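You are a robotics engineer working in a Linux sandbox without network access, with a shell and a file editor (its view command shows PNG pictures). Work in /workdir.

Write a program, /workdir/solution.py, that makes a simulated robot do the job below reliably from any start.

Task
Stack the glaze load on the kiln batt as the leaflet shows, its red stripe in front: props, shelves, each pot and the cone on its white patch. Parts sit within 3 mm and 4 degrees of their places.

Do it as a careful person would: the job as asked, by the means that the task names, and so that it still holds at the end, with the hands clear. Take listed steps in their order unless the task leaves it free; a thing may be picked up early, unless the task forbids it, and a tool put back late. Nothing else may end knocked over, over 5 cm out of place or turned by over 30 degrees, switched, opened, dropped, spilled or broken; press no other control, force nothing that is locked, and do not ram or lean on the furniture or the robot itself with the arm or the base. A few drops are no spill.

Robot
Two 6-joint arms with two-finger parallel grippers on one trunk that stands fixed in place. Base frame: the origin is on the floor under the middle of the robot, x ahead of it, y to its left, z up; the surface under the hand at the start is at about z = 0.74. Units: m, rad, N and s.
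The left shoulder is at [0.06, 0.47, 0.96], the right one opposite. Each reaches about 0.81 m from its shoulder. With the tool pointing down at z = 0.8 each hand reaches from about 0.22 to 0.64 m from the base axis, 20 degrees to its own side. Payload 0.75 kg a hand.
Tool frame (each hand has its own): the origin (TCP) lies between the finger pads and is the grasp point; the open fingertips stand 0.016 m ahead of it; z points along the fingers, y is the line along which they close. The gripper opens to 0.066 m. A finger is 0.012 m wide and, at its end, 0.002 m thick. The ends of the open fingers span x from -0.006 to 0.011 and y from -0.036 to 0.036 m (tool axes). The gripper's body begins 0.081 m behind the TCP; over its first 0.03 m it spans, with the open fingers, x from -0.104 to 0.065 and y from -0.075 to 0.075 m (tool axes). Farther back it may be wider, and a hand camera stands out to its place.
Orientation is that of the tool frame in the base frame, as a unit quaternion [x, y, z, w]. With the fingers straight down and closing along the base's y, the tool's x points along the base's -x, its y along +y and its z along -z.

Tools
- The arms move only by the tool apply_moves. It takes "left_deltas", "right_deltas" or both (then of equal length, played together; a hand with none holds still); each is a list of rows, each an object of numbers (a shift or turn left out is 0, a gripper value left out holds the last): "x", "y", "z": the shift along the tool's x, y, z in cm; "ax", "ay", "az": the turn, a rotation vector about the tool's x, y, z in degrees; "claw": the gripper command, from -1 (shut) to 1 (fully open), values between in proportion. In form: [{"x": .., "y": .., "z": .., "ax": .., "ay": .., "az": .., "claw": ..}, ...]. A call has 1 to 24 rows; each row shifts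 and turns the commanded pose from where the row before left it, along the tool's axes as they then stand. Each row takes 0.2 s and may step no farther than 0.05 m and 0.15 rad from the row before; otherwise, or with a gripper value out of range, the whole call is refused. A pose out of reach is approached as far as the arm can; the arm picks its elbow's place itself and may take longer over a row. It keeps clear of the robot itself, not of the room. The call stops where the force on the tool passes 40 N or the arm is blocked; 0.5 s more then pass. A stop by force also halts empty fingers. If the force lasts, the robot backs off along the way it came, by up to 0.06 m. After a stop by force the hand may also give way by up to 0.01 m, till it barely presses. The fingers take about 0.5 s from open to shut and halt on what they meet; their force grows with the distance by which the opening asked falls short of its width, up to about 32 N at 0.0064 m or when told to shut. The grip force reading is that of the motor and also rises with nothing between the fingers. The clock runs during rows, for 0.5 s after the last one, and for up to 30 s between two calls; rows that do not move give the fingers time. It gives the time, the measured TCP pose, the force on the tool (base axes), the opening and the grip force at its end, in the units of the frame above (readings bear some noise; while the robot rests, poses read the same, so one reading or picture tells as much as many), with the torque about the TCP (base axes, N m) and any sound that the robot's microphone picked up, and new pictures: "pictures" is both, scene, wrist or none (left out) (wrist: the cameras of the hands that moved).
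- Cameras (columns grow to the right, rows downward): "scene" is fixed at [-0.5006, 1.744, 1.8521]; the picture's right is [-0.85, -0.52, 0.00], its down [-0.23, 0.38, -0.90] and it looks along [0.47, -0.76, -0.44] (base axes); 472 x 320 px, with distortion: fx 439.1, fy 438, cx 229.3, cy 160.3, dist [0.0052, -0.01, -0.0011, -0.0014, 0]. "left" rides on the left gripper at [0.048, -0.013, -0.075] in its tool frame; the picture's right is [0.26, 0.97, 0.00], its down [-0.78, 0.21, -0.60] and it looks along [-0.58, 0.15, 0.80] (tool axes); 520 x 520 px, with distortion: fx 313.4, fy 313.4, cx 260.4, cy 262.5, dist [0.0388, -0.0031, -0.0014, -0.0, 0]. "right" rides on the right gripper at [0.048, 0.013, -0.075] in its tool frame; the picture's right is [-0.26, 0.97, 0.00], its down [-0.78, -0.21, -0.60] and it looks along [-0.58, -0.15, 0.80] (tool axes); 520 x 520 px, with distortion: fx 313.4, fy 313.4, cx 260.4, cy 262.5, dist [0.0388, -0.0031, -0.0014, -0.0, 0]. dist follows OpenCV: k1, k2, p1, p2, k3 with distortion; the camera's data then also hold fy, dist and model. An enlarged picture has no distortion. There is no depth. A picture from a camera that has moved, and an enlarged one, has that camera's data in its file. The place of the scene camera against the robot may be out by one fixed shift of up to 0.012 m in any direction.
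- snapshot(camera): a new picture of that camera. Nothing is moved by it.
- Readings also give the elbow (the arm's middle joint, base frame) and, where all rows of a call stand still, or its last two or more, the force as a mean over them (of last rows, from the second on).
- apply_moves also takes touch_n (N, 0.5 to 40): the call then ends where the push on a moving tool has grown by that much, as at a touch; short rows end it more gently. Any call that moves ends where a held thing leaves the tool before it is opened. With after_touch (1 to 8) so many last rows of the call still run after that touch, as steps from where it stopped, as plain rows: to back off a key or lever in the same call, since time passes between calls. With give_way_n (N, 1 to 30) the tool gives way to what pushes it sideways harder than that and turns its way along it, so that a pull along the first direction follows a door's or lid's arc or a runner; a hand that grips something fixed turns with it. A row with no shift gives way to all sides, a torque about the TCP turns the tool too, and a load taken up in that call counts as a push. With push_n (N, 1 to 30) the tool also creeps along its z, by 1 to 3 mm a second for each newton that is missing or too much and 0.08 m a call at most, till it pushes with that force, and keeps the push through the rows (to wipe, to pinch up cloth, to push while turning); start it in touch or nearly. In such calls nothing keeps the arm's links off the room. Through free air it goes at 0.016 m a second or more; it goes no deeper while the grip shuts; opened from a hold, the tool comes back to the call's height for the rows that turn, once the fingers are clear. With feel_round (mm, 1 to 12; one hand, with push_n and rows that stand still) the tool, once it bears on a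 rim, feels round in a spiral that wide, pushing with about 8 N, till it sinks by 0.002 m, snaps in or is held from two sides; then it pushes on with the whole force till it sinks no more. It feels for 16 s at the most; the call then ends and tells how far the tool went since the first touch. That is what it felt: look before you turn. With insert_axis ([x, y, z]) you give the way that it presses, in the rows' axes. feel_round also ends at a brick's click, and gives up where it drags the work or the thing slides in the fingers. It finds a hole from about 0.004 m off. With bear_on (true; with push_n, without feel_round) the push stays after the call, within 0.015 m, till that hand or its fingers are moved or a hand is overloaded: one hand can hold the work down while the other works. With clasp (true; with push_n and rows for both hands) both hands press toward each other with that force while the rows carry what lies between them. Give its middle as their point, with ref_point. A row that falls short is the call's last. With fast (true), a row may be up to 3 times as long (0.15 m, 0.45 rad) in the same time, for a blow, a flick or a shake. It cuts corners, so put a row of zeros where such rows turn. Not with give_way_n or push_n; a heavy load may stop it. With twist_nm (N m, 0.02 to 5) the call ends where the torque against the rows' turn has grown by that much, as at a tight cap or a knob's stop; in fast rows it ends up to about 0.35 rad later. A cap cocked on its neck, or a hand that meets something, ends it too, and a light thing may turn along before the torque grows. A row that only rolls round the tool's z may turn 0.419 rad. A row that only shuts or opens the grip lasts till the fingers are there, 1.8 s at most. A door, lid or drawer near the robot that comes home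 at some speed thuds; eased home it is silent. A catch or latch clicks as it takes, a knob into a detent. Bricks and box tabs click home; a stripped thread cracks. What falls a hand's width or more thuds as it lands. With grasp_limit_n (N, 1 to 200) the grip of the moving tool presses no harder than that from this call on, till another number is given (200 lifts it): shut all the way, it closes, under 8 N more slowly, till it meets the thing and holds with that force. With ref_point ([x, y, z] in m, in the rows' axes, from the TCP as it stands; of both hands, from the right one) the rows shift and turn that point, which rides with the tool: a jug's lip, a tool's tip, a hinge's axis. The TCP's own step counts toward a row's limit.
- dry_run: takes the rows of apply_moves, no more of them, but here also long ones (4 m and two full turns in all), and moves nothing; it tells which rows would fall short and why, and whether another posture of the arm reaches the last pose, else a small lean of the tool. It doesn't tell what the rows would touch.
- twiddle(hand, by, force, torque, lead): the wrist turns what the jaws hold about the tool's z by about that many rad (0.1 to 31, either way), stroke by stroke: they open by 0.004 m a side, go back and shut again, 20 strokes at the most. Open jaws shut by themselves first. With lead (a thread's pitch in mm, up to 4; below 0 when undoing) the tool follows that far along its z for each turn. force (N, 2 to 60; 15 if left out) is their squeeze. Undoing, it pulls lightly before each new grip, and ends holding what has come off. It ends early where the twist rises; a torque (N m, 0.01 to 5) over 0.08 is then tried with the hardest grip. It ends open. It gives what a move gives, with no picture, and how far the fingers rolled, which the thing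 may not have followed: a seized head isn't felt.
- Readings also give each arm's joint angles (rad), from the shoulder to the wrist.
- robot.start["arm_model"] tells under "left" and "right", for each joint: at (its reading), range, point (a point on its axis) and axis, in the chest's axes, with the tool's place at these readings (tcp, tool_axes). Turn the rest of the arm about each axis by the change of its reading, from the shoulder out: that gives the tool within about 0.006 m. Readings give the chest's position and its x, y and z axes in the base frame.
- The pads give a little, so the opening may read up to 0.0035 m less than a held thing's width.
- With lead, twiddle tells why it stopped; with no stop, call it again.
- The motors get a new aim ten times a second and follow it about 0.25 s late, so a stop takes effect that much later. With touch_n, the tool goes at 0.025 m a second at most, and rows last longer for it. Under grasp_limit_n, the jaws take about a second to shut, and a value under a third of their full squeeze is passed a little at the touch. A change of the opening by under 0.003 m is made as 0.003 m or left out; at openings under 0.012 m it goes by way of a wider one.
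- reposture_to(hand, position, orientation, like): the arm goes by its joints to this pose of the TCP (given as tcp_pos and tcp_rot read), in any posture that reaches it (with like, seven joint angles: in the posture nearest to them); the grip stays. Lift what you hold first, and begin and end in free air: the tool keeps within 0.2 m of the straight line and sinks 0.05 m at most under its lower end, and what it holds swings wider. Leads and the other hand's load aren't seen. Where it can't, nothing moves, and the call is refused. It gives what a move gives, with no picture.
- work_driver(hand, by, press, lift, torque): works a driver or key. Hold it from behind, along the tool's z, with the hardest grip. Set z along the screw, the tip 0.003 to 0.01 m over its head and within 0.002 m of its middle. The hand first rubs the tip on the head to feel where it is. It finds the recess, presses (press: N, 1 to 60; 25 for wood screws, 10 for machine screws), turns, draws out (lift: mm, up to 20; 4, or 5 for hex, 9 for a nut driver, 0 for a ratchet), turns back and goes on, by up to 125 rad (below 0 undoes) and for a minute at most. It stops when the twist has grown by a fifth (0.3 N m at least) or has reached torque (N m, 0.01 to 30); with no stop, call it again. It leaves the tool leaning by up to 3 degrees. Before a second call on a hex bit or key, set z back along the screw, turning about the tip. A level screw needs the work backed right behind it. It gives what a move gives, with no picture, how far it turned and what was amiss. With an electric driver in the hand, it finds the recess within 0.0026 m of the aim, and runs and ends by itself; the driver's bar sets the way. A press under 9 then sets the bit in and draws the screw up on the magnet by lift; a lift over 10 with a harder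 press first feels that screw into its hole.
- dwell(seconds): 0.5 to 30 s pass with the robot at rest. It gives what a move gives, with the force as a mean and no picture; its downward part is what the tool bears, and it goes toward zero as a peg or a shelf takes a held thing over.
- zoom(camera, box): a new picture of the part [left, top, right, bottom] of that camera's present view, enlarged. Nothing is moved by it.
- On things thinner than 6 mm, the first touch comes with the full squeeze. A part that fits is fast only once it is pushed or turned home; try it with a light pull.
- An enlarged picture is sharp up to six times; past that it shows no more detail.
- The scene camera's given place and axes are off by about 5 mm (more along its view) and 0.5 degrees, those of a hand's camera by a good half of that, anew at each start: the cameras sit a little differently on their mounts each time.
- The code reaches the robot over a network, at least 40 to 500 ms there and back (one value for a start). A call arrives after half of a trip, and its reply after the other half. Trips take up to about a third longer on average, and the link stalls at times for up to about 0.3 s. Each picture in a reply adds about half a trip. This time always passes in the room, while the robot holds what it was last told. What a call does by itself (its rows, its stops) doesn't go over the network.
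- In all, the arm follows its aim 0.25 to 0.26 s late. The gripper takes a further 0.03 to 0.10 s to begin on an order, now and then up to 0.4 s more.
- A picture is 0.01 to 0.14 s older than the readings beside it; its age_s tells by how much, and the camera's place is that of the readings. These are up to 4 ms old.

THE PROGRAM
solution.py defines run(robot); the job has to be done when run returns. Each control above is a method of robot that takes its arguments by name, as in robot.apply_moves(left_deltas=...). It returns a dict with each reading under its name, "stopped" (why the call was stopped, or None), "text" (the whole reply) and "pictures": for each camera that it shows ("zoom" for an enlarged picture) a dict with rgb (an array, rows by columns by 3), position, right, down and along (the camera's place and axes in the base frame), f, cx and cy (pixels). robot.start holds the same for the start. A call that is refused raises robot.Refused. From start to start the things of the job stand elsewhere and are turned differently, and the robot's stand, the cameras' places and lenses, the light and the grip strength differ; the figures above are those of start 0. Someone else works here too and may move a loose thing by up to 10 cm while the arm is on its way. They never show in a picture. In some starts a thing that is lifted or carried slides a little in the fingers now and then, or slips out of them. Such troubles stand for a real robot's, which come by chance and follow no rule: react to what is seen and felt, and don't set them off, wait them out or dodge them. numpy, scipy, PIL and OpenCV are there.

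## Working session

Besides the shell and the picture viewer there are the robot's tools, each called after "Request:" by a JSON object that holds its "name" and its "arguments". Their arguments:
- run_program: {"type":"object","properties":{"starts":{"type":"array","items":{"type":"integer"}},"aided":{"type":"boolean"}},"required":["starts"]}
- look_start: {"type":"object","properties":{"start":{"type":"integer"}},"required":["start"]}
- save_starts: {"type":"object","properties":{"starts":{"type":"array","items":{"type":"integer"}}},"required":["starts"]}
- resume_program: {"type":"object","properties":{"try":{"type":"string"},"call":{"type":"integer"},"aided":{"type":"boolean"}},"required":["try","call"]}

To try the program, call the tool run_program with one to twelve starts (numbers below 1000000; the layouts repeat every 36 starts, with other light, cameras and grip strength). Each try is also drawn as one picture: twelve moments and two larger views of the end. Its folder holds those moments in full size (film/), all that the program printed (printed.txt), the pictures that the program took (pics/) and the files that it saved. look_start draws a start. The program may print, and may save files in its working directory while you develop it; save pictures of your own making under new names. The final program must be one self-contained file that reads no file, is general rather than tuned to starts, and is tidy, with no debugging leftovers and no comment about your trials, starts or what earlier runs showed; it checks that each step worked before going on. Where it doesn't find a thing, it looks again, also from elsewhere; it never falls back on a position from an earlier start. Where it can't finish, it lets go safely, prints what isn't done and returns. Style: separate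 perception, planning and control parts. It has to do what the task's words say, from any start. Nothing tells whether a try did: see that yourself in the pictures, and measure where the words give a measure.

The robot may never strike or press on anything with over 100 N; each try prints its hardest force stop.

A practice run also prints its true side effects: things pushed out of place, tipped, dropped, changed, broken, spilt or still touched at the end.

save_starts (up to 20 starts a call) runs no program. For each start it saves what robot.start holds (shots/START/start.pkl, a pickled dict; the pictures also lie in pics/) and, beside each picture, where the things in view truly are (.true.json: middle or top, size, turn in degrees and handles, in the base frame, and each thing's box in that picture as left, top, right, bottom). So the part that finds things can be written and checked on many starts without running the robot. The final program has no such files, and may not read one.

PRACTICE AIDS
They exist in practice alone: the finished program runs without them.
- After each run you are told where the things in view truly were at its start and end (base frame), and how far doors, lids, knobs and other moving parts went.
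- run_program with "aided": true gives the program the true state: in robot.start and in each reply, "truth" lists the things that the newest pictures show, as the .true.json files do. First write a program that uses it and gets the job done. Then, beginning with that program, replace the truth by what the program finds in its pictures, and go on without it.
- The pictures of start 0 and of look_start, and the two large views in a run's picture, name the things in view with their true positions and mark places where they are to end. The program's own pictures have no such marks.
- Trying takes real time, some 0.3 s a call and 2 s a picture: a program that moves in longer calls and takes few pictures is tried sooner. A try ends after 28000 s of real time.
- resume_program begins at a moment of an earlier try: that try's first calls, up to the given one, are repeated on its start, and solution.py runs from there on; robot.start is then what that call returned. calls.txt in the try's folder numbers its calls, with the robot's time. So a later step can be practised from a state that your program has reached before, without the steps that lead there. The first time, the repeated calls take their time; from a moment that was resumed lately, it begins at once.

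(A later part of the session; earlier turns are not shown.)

```bash
cd /workdir; cat src/80_job.py; cat runs/020_start324/printed.txt; ls runs/020_start324 runs/020_start324/film; tail -5 runs/020_start324/calls.txt
```

```text
class Job:
    """The leaflet's steps in their order. Before each one it puts right what has come to be wrong."""

    MOST_ACTIONS, MOST_SETBACKS = 160, 30

    def __init__(self, robot):
        self.leaflet = Leaflet()
        self.batt, self.places = self.leaflet.batt, self.leaflet.places
        self.skills = Skills(robot, self.leaflet.things)
        self.belief, self.eyes, self.planner = self.skills.belief, self.skills.eyes, self.skills.planner
        self.hands = self.skills.hands
        self.haulage = None
        self.sited = False

    def carry_out(self):
        """Work till all is done or nothing more helps; gives the last setback in that case."""
        setbacks = []
        for _ in range(self.MOST_ACTIONS):
            try:
                self.free_hands(setbacks)
                if self.advance():
                    return None
            except Setback as setback:
                setbacks.append(setback)
                if setback.lost:
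                    setback.lost.unseen = UNSEEN_LIMIT
                if len(setbacks) == self.MOST_SETBACKS:
                    break
        return setbacks[-1] if setbacks else "the parts didn't come near enough to their places"

    def free_hands(self, setbacks):
        for hand in self.hands.values():
            if setbacks and not hand.parked:
                self.skills.free_hand(hand, self.reserved())

    def advance(self):
        """Do the next thing that is due; True when nothing is left."""
        filled = [place for place in self.places if place.thing]
        due = next((place for place in self.places if not place.thing), None)
        in_the_way = [place for place in filled if not self.sited or due and place.covers(due)]
        doubtful = self.doubtful()
        if not self.haulage:
            self.get_bearings()
        elif doubtful:
            self.look_again(doubtful[0])
        elif in_the_way:
            self.take_off(in_the_way[-1])
        elif not self.sited:
            self.haul()
        elif due:
            self.fill(due)
        else:
            self.inspect()
            return not self.doubtful()
        return False

    def doubtful(self):
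        """The things that haven't shown where they were believed to be, or that have left their places."""
        lost = [thing for thing in self.belief.standing()
                if thing.unseen >= UNSEEN_LIMIT and not self.leaflet.shaded(thing)]
        return lost + [place.thing for place in self.places
                       if place.thing and not self.leaflet.stays(place, place.thing)]

    # ---- finding out how things stand

    def calibrate(self, hand):
        """Learn an arm's errors from views of the batt in different postures."""
        views = []
        for swing, lean, distance in ((0, -12, 0.3), (-50, 5, 0.26), (50, 5, 0.26), (0, 22, 0.27)):
            view = self.skills.look_at(hand, carry(self.batt.pose, BATT.middle), distance, swing * DEG, lean * DEG)
            if view and self.eyes.sight_batt(self.batt, view):
                views.append(view)
        return views

    def get_bearings(self):
        """Calibrate both arms and find all things."""
        views = self.skills.survey()
        self.eyes.learn_wood(views)
        for view in views[::2]:
            self.eyes.calibrate_fingers(view)
        if not self.eyes.find_batt(self.batt, views):
            raise Setback("the batt is nowhere to be seen")
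        for name in HANDS:
            views += self.calibrate(self.hands[name])
        if not self.eyes.find_board(self.leaflet.board, views):
            raise Setback("the ware board is nowhere to be seen")
        for kind in self.leaflet.kinds:
            missing = [thing for thing in kind if thing.pose is None]
            if missing:
                self.skills.search(missing, views)
        self.haulage = Haulage(self.belief, self.leaflet.board, self.batt)

    def look_again(self, thing):
        """Find a thing that may have moved. What stands on the batt is taken to have moved with it."""
        place = self.leaflet.place_of(thing)
        if thing is self.batt:
            before = thing.pose
            self.skills.sight(thing)
            self.sited = self.sited and self.haulage.arrived(self.haulage.state, 2.0)
            for stacked in filter(self.leaflet.place_of, self.belief.standing()):
                stacked.pose = thing.pose @ inverse(before) @ stacked.pose
                self.belief.jostle(stacked, 2 * MM)
        elif place:
            place.thing = None
            self.skills.locate(thing, self.leaflet.goal(place))
            if self.leaflet.stays(place, thing):
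                place.thing = thing
        else:
            self.skills.locate(thing)

    def inspect(self):
        """Look the stack over with both hands."""
        for place in self.places:
            if not self.leaflet.shaded(place.thing):
                self.belief.jostle(place.thing, 0.7 * MM)
        for hand in sorted(self.hands.values(), key=lambda hand: hand.parked):
            for swing, lean in ((-45, 0), (10, 25), (45, -5)):
                view = self.skills.look_at(hand, carry(self.batt.pose, UP * 0.08), 0.24, swing * DEG, lean * DEG)
                if view:
                    self.eyes.track_all(view)

    # ---- the batt

    def reserved(self):
        """Points of the ground that the stack needs."""
        return self.haulage.swept([]) if self.haulage else np.zeros((0, 3))

    def haul(self):
        """One step of bringing the batt to its site."""
        if self.haulage.arrived(self.haulage.state):
            level = self.haulage.resting(self.haulage.state)
            self.belief.put(self.batt, level, upright_guess(level, 5 * MM, 3 * DEG).spread)
            for hand in sorted(self.hands.values(), key=lambda hand: hand.parked):
                self.calibrate(hand)
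            self.sited = self.haulage.arrived(self.haulage.state, 1.3)
            return
        strokes, blockers = self.haulage.plan()
        if blockers:
            self.skills.locate(blockers[0])
            self.set_aside(blockers[0], self.haulage.swept(strokes))
            return
        hold = self.haulage.hold(self.planner, strokes[0]) if strokes else Transfer()
        if not hold.hand:
            raise Setback("the batt can't be drawn within reach", self.batt)
        self.skills.pull_batt(self.batt, hold, self.haulage.tools(strokes[0], hold.grasp))

    # ---- the load

    def set_aside(self, thing, reserved):
        """Bring a thing out of the way. Where the hand can't get at it, its neighbours make room."""
        berth = carry(thing.pose, thing.shape.middle) + np.vstack([spokes(12) * 0.05, spokes(20) * 0.1])
        moved = self.try_setting_aside(thing, reserved)
        neighbours = [] if moved else self.leaflet.neighbours(thing)
        if neighbours and thing.shape is not SHELF and not self.planner.setting_aside(thing, reserved, neighbours).hand:
            neighbours = []
        for neighbour in neighbours:
            if not moved and self.try_setting_aside(neighbour, np.vstack([reserved, berth])):
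                self.skills.locate(neighbour)
                moved = self.try_setting_aside(thing, reserved)
        if not moved:
            raise Setback(f"the {thing.name} can't be taken where it is", thing)

    def try_setting_aside(self, thing, reserved):
        """Bring a thing to where it stands upright and is easy to take, or a step nearer to that, if there is a way."""
        plan = self.planner.setting_aside(thing, reserved)
        drawing = self.planner.drawing(thing) if thing.shape is SHELF and not plan.hand else None
        if plan.hand:
            self.leaflet.vacate(thing)
            self.skills.take(self.hands[plan.hand], thing, plan.grasp)
            self.skills.set_down(self.hands[plan.hand], plan.goal)
            thing.mishaps.clear()
        elif drawing:
            self.skills.draw_shelf(thing, self.hands[drawing[0]], drawing[1])
        return bool(plan.hand or drawing)

    def take_off(self, place):
        thing = place.thing
        self.look_again(thing)
        self.set_aside(thing, self.reserved())

    def fill(self, place):
        """Bring a thing to a place and see whether it sits there."""
        thing = self.leaflet.candidate(place)
        intruder = self.leaflet.intruder(place, thing)
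        if intruder:
            self.skills.locate(intruder)
            self.set_aside(intruder, self.reserved())
            return
        if thing.pose is None or self.leaflet.misfit(place, thing) > 4:
            self.skills.locate(thing)
        if not self.leaflet.sits(place, thing):
            plan = self.planner.setting_home(thing, self.leaflet.goal(place))
            if not plan.hand:
                self.set_aside(thing, self.reserved())
                return
            self.bring_home(place, thing, plan)
            self.skills.locate(thing, self.leaflet.goal(place))
        if self.leaflet.sits(place, thing):
            place.thing = thing

    def bring_home(self, place, thing, plan):
        """Take a thing and set it in its place, turned as suits the way in which it has come to be held."""
        hand, bearers = self.hands[plan.hand], self.leaflet.bearers(place) or [self.batt]
        self.skills.take(hand, thing, plan.grasp)
        self.jostle_stack(place)
        goal = self.leaflet.goal(place)
        plan = self.planner.placing(hand.name, thing, hand.grasp, goal, True, self.planner.obstacles())
        if not plan.hand:
            raise Setback(f"the {thing.name} is held the wrong way for its place")
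        place.tries += 1
        self.skills.set_in_place(hand, lambda: self.leaflet.goal(place) @ inverse(goal) @ plan.goal, bearers)
        self.jostle_stack(place)
        thing.mishaps.clear()

    def jostle_stack(self, place):
        """Work at a place may have nudged the stack, most of all what bears that place."""
        for thing in [self.batt, *filter(self.leaflet.place_of, self.belief.standing())]:
            self.belief.jostle(thing, (0.6 if thing in self.leaflet.bearers(place) else 0.15) * MM)

    def stand_down(self):
        """Let go of all things and take both hands away."""
        for hand in self.hands.values():
            try:
                if not hand.parked:
                    self.skills.free_hand(hand, self.reserved())
                self.skills.park(hand)
            except Setback as setback:
                print(f"The {hand.name} hand couldn't be parked: {setback}.")


def run(robot):
    job = Job(robot)
    trouble = job.carry_out()
    job.stand_down()
    if trouble:
        missing = ", ".join(place.stock[0].name for place in job.places if not place.thing)
        print(f"Not done, because {trouble}. Not in place: {missing or 'unknown'}.")
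    else:
        print("The load is stacked.")
Not done, because the half shelf can't be taken where it is. Not in place: half shelf, blue vase, yellow vase, ink pot, cone, lid.
runs/020_start324:
calls.txt
film
film.png
pics
printed.txt
solution.py

runs/020_start324/film:
00_0s.png
01_33s.png
02_92s.png
03_154s.png
04_220s.png
05_310s.png
06_437s.png
07_607s.png
08_837s.png
09_984s.png
10_1154s.png
11_1311s.png
427 1292.2 s apply_moves
428 1296.8 s apply_moves
429 1301.5 s apply_moves
430 1306.1 s apply_moves
431 1310.7 s apply_moves
```

```bash
cd /workdir; cat src/70_skills.py
```

```text
class Skills:
    """Looking, taking, setting down and dragging, each checked as it goes."""

    # Tool poses that show the left half of the table: x, y, z, heading and lean in degrees.
    SURVEY = [(0.26, 0.08, 1.0, -25, -8), (0.44, 0.19, 0.98, -20, 3), (0.29, 0.32, 0.98, -10, -8),
              (0.45, 0.42, 0.98, -10, 0), (0.32, 0.52, 0.98, -5, -8)]
    # Each survey differs from the last, so that it shows what that one missed.
    SURVEY_SHIFTS = [(0, 0, 0, 0, 0), (0.03, -0.06, -0.02, -20, 5), (0.06, -0.03, -0.03, 25, 0)]

    def __init__(self, robot, things):
        self.belief = Belief(robot.start, things)
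        self.eyes, self.planner = Eyes(self.belief), Planner(self.belief)
        self.hands = {name: Hand(robot, name, self.belief.arms[name]) for name in HANDS}
        self.survey_shifts = itertools.cycle(self.SURVEY_SHIFTS)

    # ---- moving

    def park(self, hand):
        if not hand.parked:
            side = 1 if hand.name == "left" else -1
            hand.follow(self.route(hand, pose((0.29, 0.55 * side, 1.02), tool_rotation(0.1 * side))))
            hand.parked = True

    def route(self, hand, tool):
        path = self.planner.route(hand.name, hand.angles, tool, hand.opening, hand.load)
        if path is None:
            raise Setback(f"there is no clear way for the {hand.name} hand")
        return path

    def travel(self, hand, tool, picture=False):
        """Go anywhere, over all things and with the other hand out of the way."""
        for other in self.hands.values():
            if other is not hand:
                self.park(other)
        hand.parked = False
        hand.follow(self.route(hand, tool), picture)

    def move(self, hand, tool, picture=False, learn=0.5, step=0.012):
        """Go a short, straight way."""
        path = self.planner.line(hand.name, hand.tool, tool, step)
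        if path is None:
            raise Setback(f"the {hand.name} hand can't reach there")
        hand.follow(path, picture, learn)

    # ---- looking

    def view(self, hand):
        """The picture that the hand's last move ended with."""
        view = View(hand.reply["pictures"][hand.name], hand.name, hand.angles, hand.opening)
        view.wood = self.eyes.wood.get(hand.name)
        return view

    def observe(self, hand):
        """Bring the belief up to date from the hand's picture."""
        view = self.view(hand)
        if hand.load:
            self.check_load(hand, view)
        self.eyes.track_all(view)

    def survey(self):
        views, stations = [], np.add(self.SURVEY, next(self.survey_shifts))
        for hand, side, offset in ((self.hands["right"], -1, 0.03), (self.hands["left"], 1, 0.0)):
            hand.open()
            for x, y, z, heading, lean in stations[::-1 if hand.parked else 1]:
                tool = pose((x, side * y + offset, z), tool_rotation(side * heading * DEG, lean * DEG))
                self.travel(hand, tool, True)
                views.append(self.view(hand))
        return views

    def look_at(self, hand, point, distance, swing=0.0, lean=-12 * DEG):
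        tool = self.planner.viewpoint(hand.name, point, distance, swing, lean)
        if tool is None:
            return None
        hand.open()
        self.travel(hand, tool, True)
        return self.view(hand)

    def hand_for(self, point):
        """The hand that is out already, if it is near enough to a place; else the nearest."""
        for hand in self.hands.values():
            if not hand.parked and self.planner.bearing(hand.name, point)[1] < 0.62:
                return hand
        return self.hands[self.planner.nearest_hand(point)]

    def look_round(self, point, without=(), distance=0.2):
        """Close views of a place from two sides."""
        hand, views = self.hand_for(point), []
        for swing, lean in ((-40 * DEG, -10 * DEG), (40 * DEG, 8 * DEG)):
            view = self.look_at(hand, point, distance, swing, lean)
            if view:
                self.eyes.track_all(view, without)
                views.append(view)
        return views

    def search(self, things, views, hint=None):
        """Find things of one kind in some views, with closer looks where they leave a doubt."""
        if things[0].shape is SHELF:
            for shelf in things:
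                self.eyes.find_shelf(shelf, views)
            return
        for point in self.eyes.find_round(things, views, hint)[:1 + len(things)]:
            missing = [thing for thing in things if thing.pose is None]
            close = self.look_round(point) if missing else []
            if close:
                self.eyes.find_round(missing, close, point)

    def locate(self, thing, seat=None):
        """Look afresh at a thing, which may be expected on a seat in the stack, and search for it if it has gone."""
        if thing.pose is not None:
            point = carry(thing.pose, thing.shape.middle)
            views = self.look_round(point, [thing], 0.25 if thing.shape is SHELF else 0.2)
            if seat is not None and views and self.eyes.examine(thing, seat[2, 3], views):
                return
            thing.pose = None
            if views:
                self.search([thing], views, point)
        if thing.pose is None:
            self.search([thing], self.survey())
        if thing.pose is None:
            raise Setback(f"the {thing.name} is nowhere to be seen")

    def sight(self, batt):
        """Find the batt afresh."""
        self.belief.put(batt, batt.pose, spread_of(batt.pose, (0.03, 0.03, 0.005), 4 * DEG, 25 * DEG))
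        point = carry(batt.pose, BATT.middle)
        hand, sighted = self.hand_for(point), 0
        for swing, distance in ((-20, 0.27), (30, 0.27), (0, 0.36), (-50, 0.33)):
            view = self.look_at(hand, point, distance, swing * DEG)
            if view and self.eyes.sight_batt(batt, view):
                self.eyes.track_all(view, [batt])
                point, sighted = carry(batt.pose, BATT.middle), sighted + 1
            if sighted == 2:
                return
        if not sighted and not self.eyes.find_batt(batt, self.survey()):
            raise Setback("the batt is nowhere to be seen", batt)

    # ---- taking

    def reach_for(self, hand, thing, grasp):
        """Bring the open fingers round a thing, looking at it on the way."""
        def approach(clearance):
            tool = thing.pose @ grasp.tool
            top = carry(thing.pose, thing.shape.skin)[:, 2].max()
            return backed(tool, (top + clearance - carry(tool, TIP_CORNERS)[:, 2].min()) / -tool[2, 2])

        thing.mishaps.append(thing.pose @ grasp.tool)
        hand.open(self.planner.opening_over(thing, grasp.grip, approach(0.008)))
        for clearance, go in ((0.035, self.travel), (0.008, self.move)):
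            go(hand, approach(clearance), True)
            view = self.view(hand)
            self.eyes.track_all(view, [thing])
            self.belief.jostle(thing, 1 * MM)
            if not self.eyes.confirm(view, thing):
                raise Setback(f"the {thing.name} isn't where it was", thing)
        tool = thing.pose @ grasp.tool
        hand.open(self.planner.opening_at(thing, grasp.grip, tool))
        self.move(hand, backed(tool, 0.006), step=0.008)
        hand.settle(backed(tool, 0.006), PAD, 3.5 * MM, 4 * MM, 1)
        if np.linalg.norm((hand.tool - backed(tool, 0.006))[:3, 3]) > 7 * MM:
            raise Setback(f"something is in the way to the {thing.name}", thing)
        self.move(hand, tool, learn=0, step=0.004)
        hand.settle(tool, PAD, 1.6 * MM, 1.0 * MM if grasp.grip.depth < 5 else 2.5 * MM, 3)

    def grip(self, hand, thing, grasp):
        self.reach_for(hand, thing, grasp)
        if not hand.shut(grasp.grip):
            raise Setback(f"the fingers missed the {thing.name}", thing)

    def take(self, hand, thing, grasp):
        self.grip(hand, thing, grasp)
        hand.load, hand.source = thing, thing.pose
        # Shutting centres the thing between the fingers, but leaves it where it is along them.
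        miss = to_twist(inverse(hand.tool) @ thing.pose @ grasp.tool)
        held, pivot = from_twist(miss * (1, 0, 1, 0, 1, 0)) @ inverse(grasp.tool), carry(grasp.tool, PAD)
        self.belief.put(thing, held, spread_of(held, (1 * MM, 0.4 * MM, 1 * MM), 1.5 * DEG, 2 * DEG, pivot), hand.name)
        self.belief.change_load(hand.name, 1.0)
        width = hand.opening
        self.move(hand, shifted(hand.tool, UP * 0.035), True, step=0.007)
        self.observe(hand)
        slide = np.linalg.norm(carry(inverse(thing.pose), PAD) - carry(inverse(held), PAD))
        if slide > 0.7 * grasp.grip.depth * MM + 2 * MM or abs(hand.opening - width) > 1.2 * MM:
            raise Setback(f"the {thing.name} has slid in the fingers")

    def check_load(self, hand, view):
        """Measure how the thing sits in the fingers; it may have slid since the last look."""
        thing = hand.load
        if hand.empty:
            raise Setback(f"the {thing.name} has slipped out")
        pivot = carry(inverse(thing.pose), PAD)
        for shift, tilt, reaches, good in ((0.5 * MM, 0.7 * DEG, (6, 4, 3, 2, 2), 0.5),
                                           (5 * MM, 8 * DEG, (24, 16, 10, 6, 4, 3, 2), 0.42)):
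            self.belief.loosen(thing, spread_of(thing.pose, (shift, 0.1 * MM, shift), tilt, tilt / 2, pivot))
            if self.eyes.track(view, thing, reaches, good):
                return
        raise Setback(f"the {thing.name} sits in the fingers in an unknown way")

    # ---- setting down

    def press_down(self, hand, goal, force):
        """Lower the load toward its goal till it is borne with about this force. Gives its height then."""
        def height():
            return (hand.tool @ hand.load.pose - goal)[2, 3]

        stiffness = (0.5 / self.planner.bearing(hand.name, goal[:3, 3])[1]) ** 2
        step = np.clip(3.5 * MM / stiffness, 1.5 * MM, 4 * MM)
        for aim in np.arange(height() - step, -25 * MM, -step):
            self.move(hand, shifted(goal, UP * aim) @ inverse(hand.load.pose), learn=0, step=0.003)
            if hand.support > force or height() - aim > 8 * MM / stiffness + 2 * MM:
                break
        return height()

    def hover(self, hand, goal, height):
        """The tool's pose that holds the load at a height over its goal."""
        return shifted(goal(), UP * height) @ inverse(hand.load.pose)

    def come_over(self, hand, goal, height, bearers):
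        """Bring the load to a height over its goal, and see that what is to bear it is still there."""
        self.travel(hand, self.hover(hand, goal, height + 0.018), True)
        self.observe(hand)
        self.move(hand, self.hover(hand, goal, height + 0.005), True, step=0.006)
        self.observe(hand)
        for thing in bearers:
            if thing.unseen >= 2:
                raise Setback(f"the {thing.name} isn't where it was", thing)

    def line_up(self, hand, goal, height, within, rounds):
        """Correct the hovering load till a fresh picture shows it this near to the spot over its goal."""
        for _ in range(rounds):
            hand.settle(self.hover(hand, goal, height), hand.load.pose[:3, 3], within, 1 * MM, 8)
            hand.pause()
            self.observe(hand)
            within *= 1.1
            if hand.is_at(self.hover(hand, goal, height), hand.load.pose[:3, 3], within + 0.1 * MM, 1.4 * MM):
                return

    def set_in_place(self, hand, goal, bearers):
        """Put the load at a place in the stack. The goal is a function that gives its pose as now believed.

        Pressing makes the soft arm creep aside. So only what pegs guide is pressed home; the rest is let go
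        just clear of its seat.
        """
        thing, height = hand.load, HOVERS[hand.load.shape]
        self.come_over(hand, goal, height, bearers)
        if thing.shape not in (PROP, SHELF):
            self.line_up(hand, goal, height, 0.5 * MM, 7)
            self.let_go(hand, goal())
            return
        for _ in range(6):
            self.line_up(hand, goal, height, 1.0 * MM, 2)
            if self.press_down(hand, goal(), 7) < PEG_HEIGHT * MM / 2:
                hand.relax()
                self.let_go(hand, goal())
                return
            self.move(hand, shifted(hand.tool, UP * 0.008), step=0.004)
        raise Setback(f"the {thing.name} won't go over its pegs")

    @staticmethod
    def is_over(hand, goal):
        """Is the load over a goal, and turned about like it?"""
        miss = hand.tool @ hand.load.pose - goal
        return np.linalg.norm(miss[:2, 3]) < 0.025 and np.linalg.norm(miss[:3, :3]) < 0.5

    def set_down(self, hand, goal):
        """Put the load down where a few millimetres don't matter."""
        thing = hand.load
        if not self.is_over(hand, goal):
            self.travel(hand, shifted(goal, UP * 0.02) @ inverse(thing.pose))
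        self.press_down(hand, goal, 4)
        hand.relax()
        self.let_go(hand, goal)
        thing.unseen = UNSEEN_LIMIT

    def let_go(self, hand, goal):
        """Open the fingers and draw them off. The thing is expected to settle as it would at the goal."""
        thing, placed = hand.load, hand.tool @ hand.load.pose
        settled = pose((*placed[:2, 3], goal[2, 3]), goal[:3, :3])
        opening = self.planner.opening_at(thing, hand.grip, hand.tool)
        self.belief.change_load(hand.name, 0.01)
        self.belief.put(thing, settled, spread_of(settled, (2 * MM, 2 * MM, 1 * MM), 0.7 * DEG, 3 * DEG))
        hand.open(opening)
        self.draw_off(hand)

    def draw_off(self, hand):
        """Back off along the fingers till their tips are over the things round them."""
        tool = hand.tool
        rise = self.planner.top_near(tool[:3, 3]) + 0.012 - carry(tool, TIP_CORNERS)[:, 2].min()
        self.move(hand, backed(tool, max(rise, 0.02) / max(-tool[2, 2], 0.5)), step=0.007)

    # ---- dragging

    def pull_batt(self, batt, hold, tools):
        """Grip a peg of the batt, take it through some tool poses, and lower it till it is borne."""
        hand = self.hands[hold.hand]
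        self.grip(hand, batt, hold.grasp)
        batt.unseen = UNSEEN_LIMIT
        for tool in [*tools, tools[-1]]:
            self.move(hand, tool, learn=0.6, step=0.008)
        hanging = (carry(tools[-1], PAD) - carry(hold.goal @ hold.grasp.tool, PAD))[2]
        for depth in np.arange(2.5 * MM, hanging + 1 * MM, 2.5 * MM):
            if hand.support < 9:
                self.move(hand, shifted(tools[-1], -UP * depth), learn=0)
        hand.sag = hand.free_sag
        hand.relax()
        hand.open(PEG_GRIP.openings[-1])
        batt.pose = hold.goal
        batt.mishaps.clear()
        self.draw_off(hand)

    def draw_shelf(self, shelf, hand, tools):
        """Press the fingertips on a shelf and slide it along."""
        hand.open()
        self.travel(hand, shifted(tools[0], UP * 0.025), True)
        if not self.eyes.track(self.view(hand), shelf):
            raise Setback(f"the {shelf.name} isn't where it was", shelf)
        self.move(hand, shifted(tools[0], UP * 0.004), step=0.007)
        pressed = [self.planner.drawn_in(hand.name, shifted(tool, UP * -0.015)) for tool in tools]
        hand.follow(pressed[:1] * 3 + pressed, learn=0)
        shelf.pose = shifted(shelf.pose, (tools[-1] - tools[0])[:3, 3])
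        shelf.unseen = UNSEEN_LIMIT
        self.draw_off(hand)

    # ---- after a setback

    def free_hand(self, hand, reserved):
        """Leave the hand empty, open and clear of all things."""
        thing = hand.load
        if thing and not hand.empty:
            self.put_by(hand, reserved)
            return
        if thing:
            below = self.belief.rested(thing, flat_pose(*hand.tool[:3, 3]))
            self.belief.put(thing, below, upright_guess(below).spread)
            self.belief.change_load(hand.name, 0.01)
            thing.unseen = UNSEEN_LIMIT
        if hand.grip:
            hand.sag = hand.free_sag
            hand.relax()
            hand.open(min(WIDEST, hand.opening + 0.012))
        if not self.planner.free(self.planner.obstacles(), hand.tool, hand.opening, None):
            self.draw_off(hand)

    def put_by(self, hand, reserved):
        """Set the load down where it came from if it is still over that; else at a spare place, if there is one."""
        thing, goal = hand.load, hand.source
        if not self.is_over(hand, goal):
            plans = [self.planner.placing(hand.name, thing, hand.grasp, pose(spot), False, self.planner.obstacles())
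                     for _, spot in self.planner.spare_places(hand.name, thing, hand.tool[:3, 3], reserved)]
            goal = next((plan.goal for plan in plans if plan.hand), goal)
        self.set_down(hand, goal)
```

```bash
cd /workdir; cat src/30_belief.py; cat tmp/sim.py
```

```text
class ArmModel:
    """Turns motor angles into the true poses of a tool and its camera.

    The errors are: an offset for each joint, the sag of three joints under the arm's weight, the
    load on the tool, a shift of the whole arm, the camera's mount, and a small rest that changes
    from posture to posture.
    """

    BENDS, LOAD, SHIFT, MOUNT, REST = slice(0, 10), 9, slice(10, 13), slice(13, 19), slice(19, 25)
    SPREAD = np.r_[np.array([0.9, 0.45, 0.55, 2.7, 2.0, 2.7, 0.35, 0.4, 0.35]) * DEG, 1e-3, [1.0 * MM] * 3,
                   [2.5 * MM] * 3, [0.35 * DEG] * 3, [0.3 * MM] * 3, [0.08 * DEG] * 3]

    def __init__(self, start, hand):
        self.kinematics = Kinematics(start["arm_model"][hand], np.array(start["chest position"]))
        picture = start["pictures"][hand]
        axes = Rotation.from_matrix(np.array([picture[key] for key in ("right", "down", "along")]).T)
        tool = self.kinematics.forward(self.kinematics.read(start, hand))
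        self.given_mount = inverse(tool) @ pose(picture["position"], axes.as_matrix())
        self.errors = np.zeros(len(self.SPREAD))

    def bend_slopes(self, angles):
        """How each joint's true angle depends on the first group of errors."""
        tool, points, axes = self.kinematics.frames(angles)
        masses = np.array([(points[1] + points[2]) / 2, (points[2] + points[3]) / 2,
                           carry(tool, (-0.01, 0, -0.11)), tool[:3, 3]])
        levers = np.cross(masses[:, None] - points, -UP)
        levers = (levers * axes).sum(2)
        slopes = np.eye(6, 10)
        slopes[1, 6] = levers[:3, 1] @ (0.8, 0.75, 1) / 0.7
        slopes[2, 7] = levers[1:3, 2] @ (0.75, 1) / 0.4
        slopes[[3, 4], 8] = levers[2, [3, 4]] / 0.09
        slopes[:, self.LOAD] = levers[3] * (0, 0.1, 0.1, 0.3, 0.3, 0) * DEG
        return slopes

    def true_angles(self, angles):
        return angles + self.bend_slopes(angles) @ self.errors[self.BENDS]

    def tool(self, angles):
        tool = self.kinematics.forward(self.true_angles(angles))
        return shifted(tool, self.errors[self.SHIFT]) @ from_twist(self.errors[self.REST])

    @property
    def mount(self):
        return self.given_mount @ from_twist(self.errors[self.MOUNT])

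    def camera(self, angles):
        return self.tool(angles) @ self.mount

    def motor_angles(self, tool):
        """The motor angles that bring the tool to a pose, or None."""
        bare = shifted(tool @ inverse(from_twist(self.errors[self.REST])), -self.errors[self.SHIFT])
        wanted = angles = self.kinematics.solve(bare)
        if wanted is not None:
            for _ in range(2):
                angles = wanted - self.bend_slopes(angles) @ self.errors[self.BENDS]
        return angles

    def camera_slopes(self, angles):
        """How the camera's pose, as a twist in its own frame, depends on all errors."""
        back = self.tool(angles)[:3, :3].T
        joints = self.kinematics.jacobian(self.true_angles(angles)) @ self.bend_slopes(angles)
        slopes = np.zeros((6, len(self.errors)))
        slopes[:, self.BENDS] = np.vstack([back @ joints[:3], back @ joints[3:]])
        slopes[:3, self.SHIFT] = back
        slopes[:, self.REST] = np.eye(6)
        slopes = adjoint(inverse(self.mount)) @ slopes
        slopes[:, self.MOUNT] = np.eye(6)
        return slopes


def spread_of(placed, shift, tilt, spin, pivot=(0, 0, 0)):
    """Covariance of a pose's own twist, from spreads along its parent's axes about a point of its own."""
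    into = adjoint(pose(pivot, placed[:3, :3].T))
    return into @ np.diag(np.r_[np.broadcast_to(shift, 3), tilt, tilt, spin] ** 2) @ into.T


class Belief:
    """An extended Kalman filter over the errors of both arms and the poses of all things."""

    def __init__(self, start, things):
        self.things = things
        self.arms = {hand: ArmModel(start, hand) for hand in HANDS}
        self.tips = {hand: Thing("fingertips", FINGERTIPS, holder=hand) for hand in HANDS}
        owners = [*HANDS, *self.tips.values(), *things]
        ends = np.cumsum([len(ArmModel.SPREAD)] * 2 + [6] * (len(owners) - 2))
        self.slots = {owner: np.arange(begin, end) for owner, begin, end in zip(owners, [0, *ends], ends)}
        self.covariance = np.eye(ends[-1])
        self.last_view = dict.fromkeys(HANDS)
        for hand in HANDS:
            self.unlink(self.slots[hand], np.diag(ArmModel.SPREAD ** 2))
            self.put(self.tips[hand], pose(), np.diag([0.2 * MM] * 3 + [0.3 * DEG] * 3) ** 2, hand)

    def unlink(self, slots, spread):
        self.covariance[slots] = self.covariance[:, slots] = 0
        self.covariance[np.ix_(slots, slots)] = spread

    def put(self, thing, placed, spread, holder=None):
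        """Start afresh with a thing's pose."""
        thing.pose, thing.holder, thing.unseen = placed, holder, 0
        self.unlink(self.slots[thing], spread)

    def loosen(self, thing, spread):
        self.covariance[np.ix_(self.slots[thing], self.slots[thing])] += spread

    def jostle(self, thing, shift):
        """Allow for a thing having been pushed about so far over what it stands on."""
        self.loosen(thing, spread_of(thing.pose, (shift, shift, 0), 0, shift / 0.1))

    def change_load(self, hand, spread):
        self.arms[hand].errors[ArmModel.LOAD] = 0
        self.unlink(self.slots[hand][[ArmModel.LOAD]], spread ** 2)

    def camera(self, view):
        return self.arms[view.hand].camera(view.angles)

    def turn_to(self, view):
        """The posture's own small error carries over to the next view only if that is near."""
        last = self.last_view[view.hand]
        if last is not view and last is not None:
            kept = 0.9 * np.exp(-np.abs(view.angles - last.angles).max() / 0.2)
            slots = self.slots[view.hand][ArmModel.REST]
            self.arms[view.hand].errors[ArmModel.REST] *= kept
            self.covariance[slots] *= kept
            self.covariance[:, slots] *= kept
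            self.covariance[slots, slots] += (1 - kept ** 2) * ArmModel.SPREAD[ArmModel.REST] ** 2
        self.last_view[view.hand] = view

    def seen_from(self, view, thing):
        """The thing's expected pose in the camera's frame."""
        return inverse(self.arms[view.hand].mount if thing.holder else self.camera(view)) @ thing.pose

    def slopes(self, view, thing):
        """How that pose depends on the filter's state."""
        camera = self.arms[view.hand].camera_slopes(view.angles)
        if thing.holder:
            camera[:, :ArmModel.MOUNT.start] = camera[:, ArmModel.REST] = 0
        slopes = np.zeros((6, len(self.covariance)))
        slopes[:, self.slots[view.hand]] = -adjoint(inverse(self.seen_from(view, thing))) @ camera
        slopes[:, self.slots[thing]] = np.eye(6)
        return slopes

    def spread_in(self, view, thing):
        slopes = self.slopes(view, thing)
        return slopes @ self.covariance @ slopes.T

    def accept(self, view, thing, fit):
        """Take a fit into the filter."""
        slopes = self.slopes(view, thing)
        link = self.covariance @ slopes.T
        spread = slopes @ link
        change = link @ np.linalg.solve(spread, to_twist(inverse(self.seen_from(view, thing)) @ fit.pose))
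        self.covariance -= link @ np.linalg.solve(np.eye(6) + fit.information @ spread, fit.information) @ link.T
        self.covariance = (self.covariance + self.covariance.T) / 2
        for owner, slots in self.slots.items():
            if owner in HANDS:
                self.arms[owner].errors += change[slots]
            elif owner.pose is not None:
                owner.pose = owner.pose @ from_twist(change[slots])

    def fitter(self, view, thing, placed):
        """An edge fitter for a thing at about this pose in the camera's frame; it knows what is in the way."""
        blockers = [] if thing.shape is FINGERTIPS else [
            (fingers(round(view.opening / MM)), self.arms[view.hand].mount, 0.8 * MM)]
        ray = unit(carry(placed, thing.shape.middle))
        into_camera = {None: inverse(self.camera(view)), view.hand: inverse(self.arms[view.hand].mount)}
        for other in self.things:
            if other is thing or other.pose is None or other.holder not in into_camera:
                continue
            seen = into_camera[other.holder] @ other.pose
            aside = np.linalg.norm(np.cross(carry(seen, other.shape.middle), ray))
            if aside < thing.shape.radius + other.shape.radius + 0.05 and other.shape is not BOARD:
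                blockers.append((other.shape, inverse(seen), -1.0 * MM if other.shape in FLATS else 1.0 * MM))
        return EdgeFitter(view, thing.shape, thing.glaze, blockers)

    def camera_spread(self, view, placed):
        """Covariance that the camera's own uncertainty gives a pose seen by it."""
        slots = self.slots[view.hand]
        slopes = adjoint(inverse(placed)) @ self.arms[view.hand].camera_slopes(view.angles)
        return slopes @ self.covariance[np.ix_(slots, slots)] @ slopes.T

    def standing(self):
        return [thing for thing in self.things if thing.pose is not None and not thing.holder]

    def floor(self, points, ceiling=np.inf, without=None):
        """Height of the top flat surface at each point, of those that are under the ceiling."""
        heights = np.full(len(points), TABLE_Z)
        for flat in self.standing():
            if flat.shape in FLATS and flat is not without:
                top = flat.pose[2, 3] + FLATS[flat.shape]
                local = carry(inverse(flat.pose), np.column_stack([points[:, :2], np.full(len(points), top)]))
                over = (np.abs(local[:, :2]) < flat.shape.parts[0].corners.max(0)[:2]).all(1)
                heights[over & (heights < top) & (top < ceiling)] = top
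        return heights

    def beyond_fence(self, points):
        """How far points lie outside the work area; it is known once the ware board is found."""
        boards = [thing.pose[:2, 3] for thing in self.standing() if thing.shape is BOARD]
        return (points[..., :2] - (boards[0] if boards else 1.0) - FENCE).max(-1)

    def surroundings(self, points):
        """Height up to which the robot's stand and the room round the work area count as taken."""
        fence = TABLE_Z + np.minimum(FENCE_SLOPE * self.beyond_fence(points), FENCE_HEIGHT)
        return np.where(points[:, 0] < STAND_FRONT, STAND_TOP, fence)

    def rested(self, thing, placed, ceiling=np.inf):
        """The pose raised or lowered till the thing touches what is under it."""
        skin = carry(placed, thing.shape.skin)
        return shifted(placed, UP * (self.floor(skin, ceiling, thing) - skin[:, 2]).max())
# planning-level simulation of the whole job: ideal arm, ideal eyes, random drops and moves
from dbg import *
import lib, sys, traceback
def truths(s):
    T=[t for t in truth(s) if 'leaf' not in t['name']]
    for f in __import__('glob').glob('/workdir/runs/*/dev.pkl')[:0]: pass
    for k in (36,72):
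        try: T+=[t for t in truth(s+k) if all(np.linalg.norm(np.subtract(t['centre'],u['centre']))>.01 or u['name']!=t['name'] for u in T)]
        except Exception: pass
    return T
class Fake:
    Refused=KeyError
    def __init__(s,S): s.start=S
G=dict(log=[],hits=0)
def log(*a): G['log'].append(' '.join(map(str,a)))
Hand.take_stock=lambda s:None
Hand.relax=Hand.pause=lambda s:None
def follow(s,path,picture=False,learn=.5):
    J=G['job']; P=J.planner; prev=s.angles
    ob=P.obstacles([J.leaflet.board,J.batt,G.get('target')]); 
    for q in path:
        n=int(np.abs(q-prev).max()/.05)+1
        for a in np.linspace(prev,q,n+1)[1:]:
            t=s.model.tool(a)
            g=min(P.gap(ob,fingers(round(s.opening/MM)),t),P.gap(ob,HAND_BODY,t),P.headroom(HAND_BODY,t))
            if s.load: g=min(g,P.gap(ob,s.load.shape,t@s.load.pose)+(.008 if G.get('seat') else .001))
            if g<-.0005 and G['log'][-1][:3]!='HIT': log('HIT %.0f'%(g*1e3),'lean%.0f'%(lean_of(t)/DEG),(t[:3,3]*1e3).round(),[(o.name,k) for o in J.belief.standing() for k,sh in(('f',fingers(round(s.opening/MM))),('b',HAND_BODY)) if o is not G.get('target') and P.gap(carry(o.pose,o.shape.skin),sh,t)<0],'stand%.0f'%(1e3*min(P.gap(STAND_EDGE,HAND_BODY,t),P.gap(STAND_EDGE,fingers(round(s.opening/MM)),t))),[f.name for f in traceback.extract_stack()[-6:-1]]); G['hits']+=1
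        prev=q
    s.angles=prev; G['calls']+=1
Hand.follow=follow
def hopen(s,opening=WIDEST): s.opening=opening; s.load=s.grip=None
Hand.open=hopen
def shut(s,g): s.grip=g; s.opening=(g.width-1.5)*MM; return True
Hand.shut=shut
Skills.view=lambda s,h:1
Skills.observe=lambda s,h:None
def tr(s,v,t,*a,**k): t.unseen=0; return True
Eyes.track=tr; Eyes.track_all=lambda *a,**k:None
Eyes.sight_batt=lambda s,b,v:tr(s,v,b)
def locate(s,t,stacked=False):
    G['target']=None
    if not s.look_round(carry(t.pose,t.shape.middle),[t],.25 if t.shape is SHELF else .2): log('NOVIEW',t.name)
    if tilt_of(t.pose)<32*DEG and G.get('placed') is t and not is_upright(t.pose): t.pose=s.belief.rested(t,flat_pose(*t.pose[:3,3]),t.pose[2,3]+.005)
    t.unseen=0
Skills.locate=locate
def press(s,h,goal,f): G['seat']=1; s.move(h,goal@inverse(h.load.pose)); G['placed']=h.load; return 0
Skills.press_down=press
def wrapm(c,n,pre):
    o=getattr(c,n)
    def f(s,*a,**k): pre(s,*a,**k); return o(s,*a,**k)
    setattr(c,n,f)
wrapm(Skills,'reach_for',lambda s,h,t,g:(G.update(target=t,seat=1),log('reach',h.name,t.name,(t.pose[:3,3]*1e3).round(),'tilt%.0f lean%.0f'%(tilt_of(t.pose)/DEG,lean_of(t.pose@g.tool)/DEG),g.grip.width)))
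wrapm(Skills,'draw_shelf',lambda s,t,*a:(G.update(target=t),log('draw',t.name,(t.pose[:3,3]*1e3).round())))
wrapm(Skills,'set_in_place',lambda s,*a:G.update(seat=1))
wrapm(Job,'set_aside',lambda s,t,*r,**k:log('aside',t.name))
wrapm(Setback,'__init__',lambda s,m,*a:log('SETBACK',m,[(f.name,f.lineno) for f in traceback.extract_stack()[-7:-2]] if m!='slipped' else ''))
def free_spot(J,x,centre,sigma,tilts,rng):
    B,P=J.belief,J.planner; shelved=any(p.thing and p.shape is SHELF for p in J.places); ob=P.obstacles([J.leaflet.board,J.batt,x])
    for _ in range(300):
        tl=rng.choice(tilts); R=turn('z',rng.uniform(0,7))@turn('y',tl*DEG) if x.shape not in FLATS else turn('z',rng.normal(0,.2))@x.pose[:3,:3]
        c=np.r_[centre[:2]+rng.normal(0,sigma,2),.8]
        p=B.rested(x,pose(c-R@x.shape.middle,R),.765)
        if shelved and (np.abs(c-J.batt.pose[:3,3])[:2]<(.07,.09)).all(): continue
        if c[0]>.21 and J.eyes.in_range(c) and P.gap(ob,x.shape,p)>.001 and np.ptp(B.floor(carry(p,x.shape.skin),.765,x))<.001: return p
_take=Skills.take
def take(s,h,t,g):
    _take(s,h,t,g); rng=G['rng']
    if rng.random()<G['drop'] and t.shape is not SHELF:
        c=h.tool[:3,3] if rng.random()<.7 else G['job'].batt.pose[:3,3]+rng.normal(0,.08,3)
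        p=free_spot(G['job'],t,c,.03,[0,*RESTING_TILTS[t.shape][:1]*(1 if t.shape in(LID,CUP,INK_POT) else 4)],rng)
        if p is None: return
        log('DROP',t.name,(carry(p,t.shape.middle)*1e3).round(),'tilt%.0f head%.0f'%(tilt_of(p)/DEG,np.arctan2(p[1,2],p[0,2])/DEG)); G['drops']+=1
        h.load=None; h.grip=None; t.holder=None; t.pose=p; t.unseen=3; raise Setback('slipped')
Skills.take=take
def bearings(s):
    s.skills.survey()
    for n in HANDS: s.calibrate(s.hands[n])
    s.haulage=Haulage(s.belief,s.leaflet.board,s.batt)
Job.get_bearings=bearings
Job.MOST_SETBACKS=14
_sa=Job.set_aside
def sa(s,t,*r):
    try: _sa(s,t,*r)
    except Setback as e:
        if "be taken" in str(e): raise RuntimeError("STUCK %s %s tilt%.0f head%.0f"%(t.name,(carry(t.pose,t.shape.middle)*1e3).round(),tilt_of(t.pose)/DEG,np.arctan2(t.pose[1,2],t.pose[0,2])/DEG))
        raise
Job.set_aside=sa
def one(s,seed,drop,move):
    S=pickle.load(open(f'/workdir/shots/{s}/start.pkl','rb')); J=Job(Fake(S)); rng=np.random.default_rng(seed*100+s)
    G.update(job=J,log=['start'],hits=0,calls=0,rng=rng,drop=drop,drops=0,target=None); T=truths(s); lost=[]
    for x in J.leaflet.things:
        c=[t for t in T if all(w in t['name'] for w in x.name.split()) and not(x.name=='ink pot' and 'lid' in t['name'])]
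        if not c: lost.append(x); continue
        t=c[0]; T.remove(t)
        if t['tilt']<5: P=tpose(t)
        else:
            R=turn('z',(t['yaw']+90 if x.shape is PROP else rng.uniform(0,360))*DEG)@turn('y',t['tilt']*DEG); P=pose(t['centre']-R@x.shape.middle,R)
        J.belief.put(x,P,upright_guess(P).spread)
    if J.leaflet.board in lost or J.batt in lost: return 'skip'
    for x in lost:
        x.pose=flat_pose(0,0,0); x.pose=free_spot(J,x,J.leaflet.board.pose[:3,3]+(-.05,.25 if x.shape in(PROP,SHELF) else -.35,0),.06,[0],rng)
    if rng.random()<move:
        x=J.leaflet.things[rng.integers(1,15)]; p=free_spot(J,x,carry(x.pose,x.shape.middle),.05,[0],rng)
        if p is not None: x.pose=p; log('MOVED',x.name,(p[:3,3]*1e3).round())
    t0=time.time()
    try: r=J.carry_out(); J.stand_down()
    except RuntimeError as e: r=e; pickle.dump([t.pose for t in J.leaflet.things],open(f"/workdir/tmp/simlog/{s}_{seed}.pkl","wb"))
    except Exception: r=traceback.format_exc()[-600:]
    L=G['log']; n=sum(l[:7]=='SETBACK' for l in L)-G['drops']
    open(f'/workdir/tmp/simlog/{s}_{seed}.txt','w').write('\n'.join(L))
    return f"{'OK' if r is None else 'FAIL '+str(r)} takes{sum(l[:5]=='reach' for l in L)} drops{G['drops']} setbacks{n} hits{G['hits']} {time.time()-t0:.0f}s"
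if __name__=='__main__':
    seed,drop,move=int(sys.argv[1]),float(sys.argv[2]),float(sys.argv[3])
    for s in sys.argv[4:]: print(s,one(int(s),seed,drop,move),flush=True)
```

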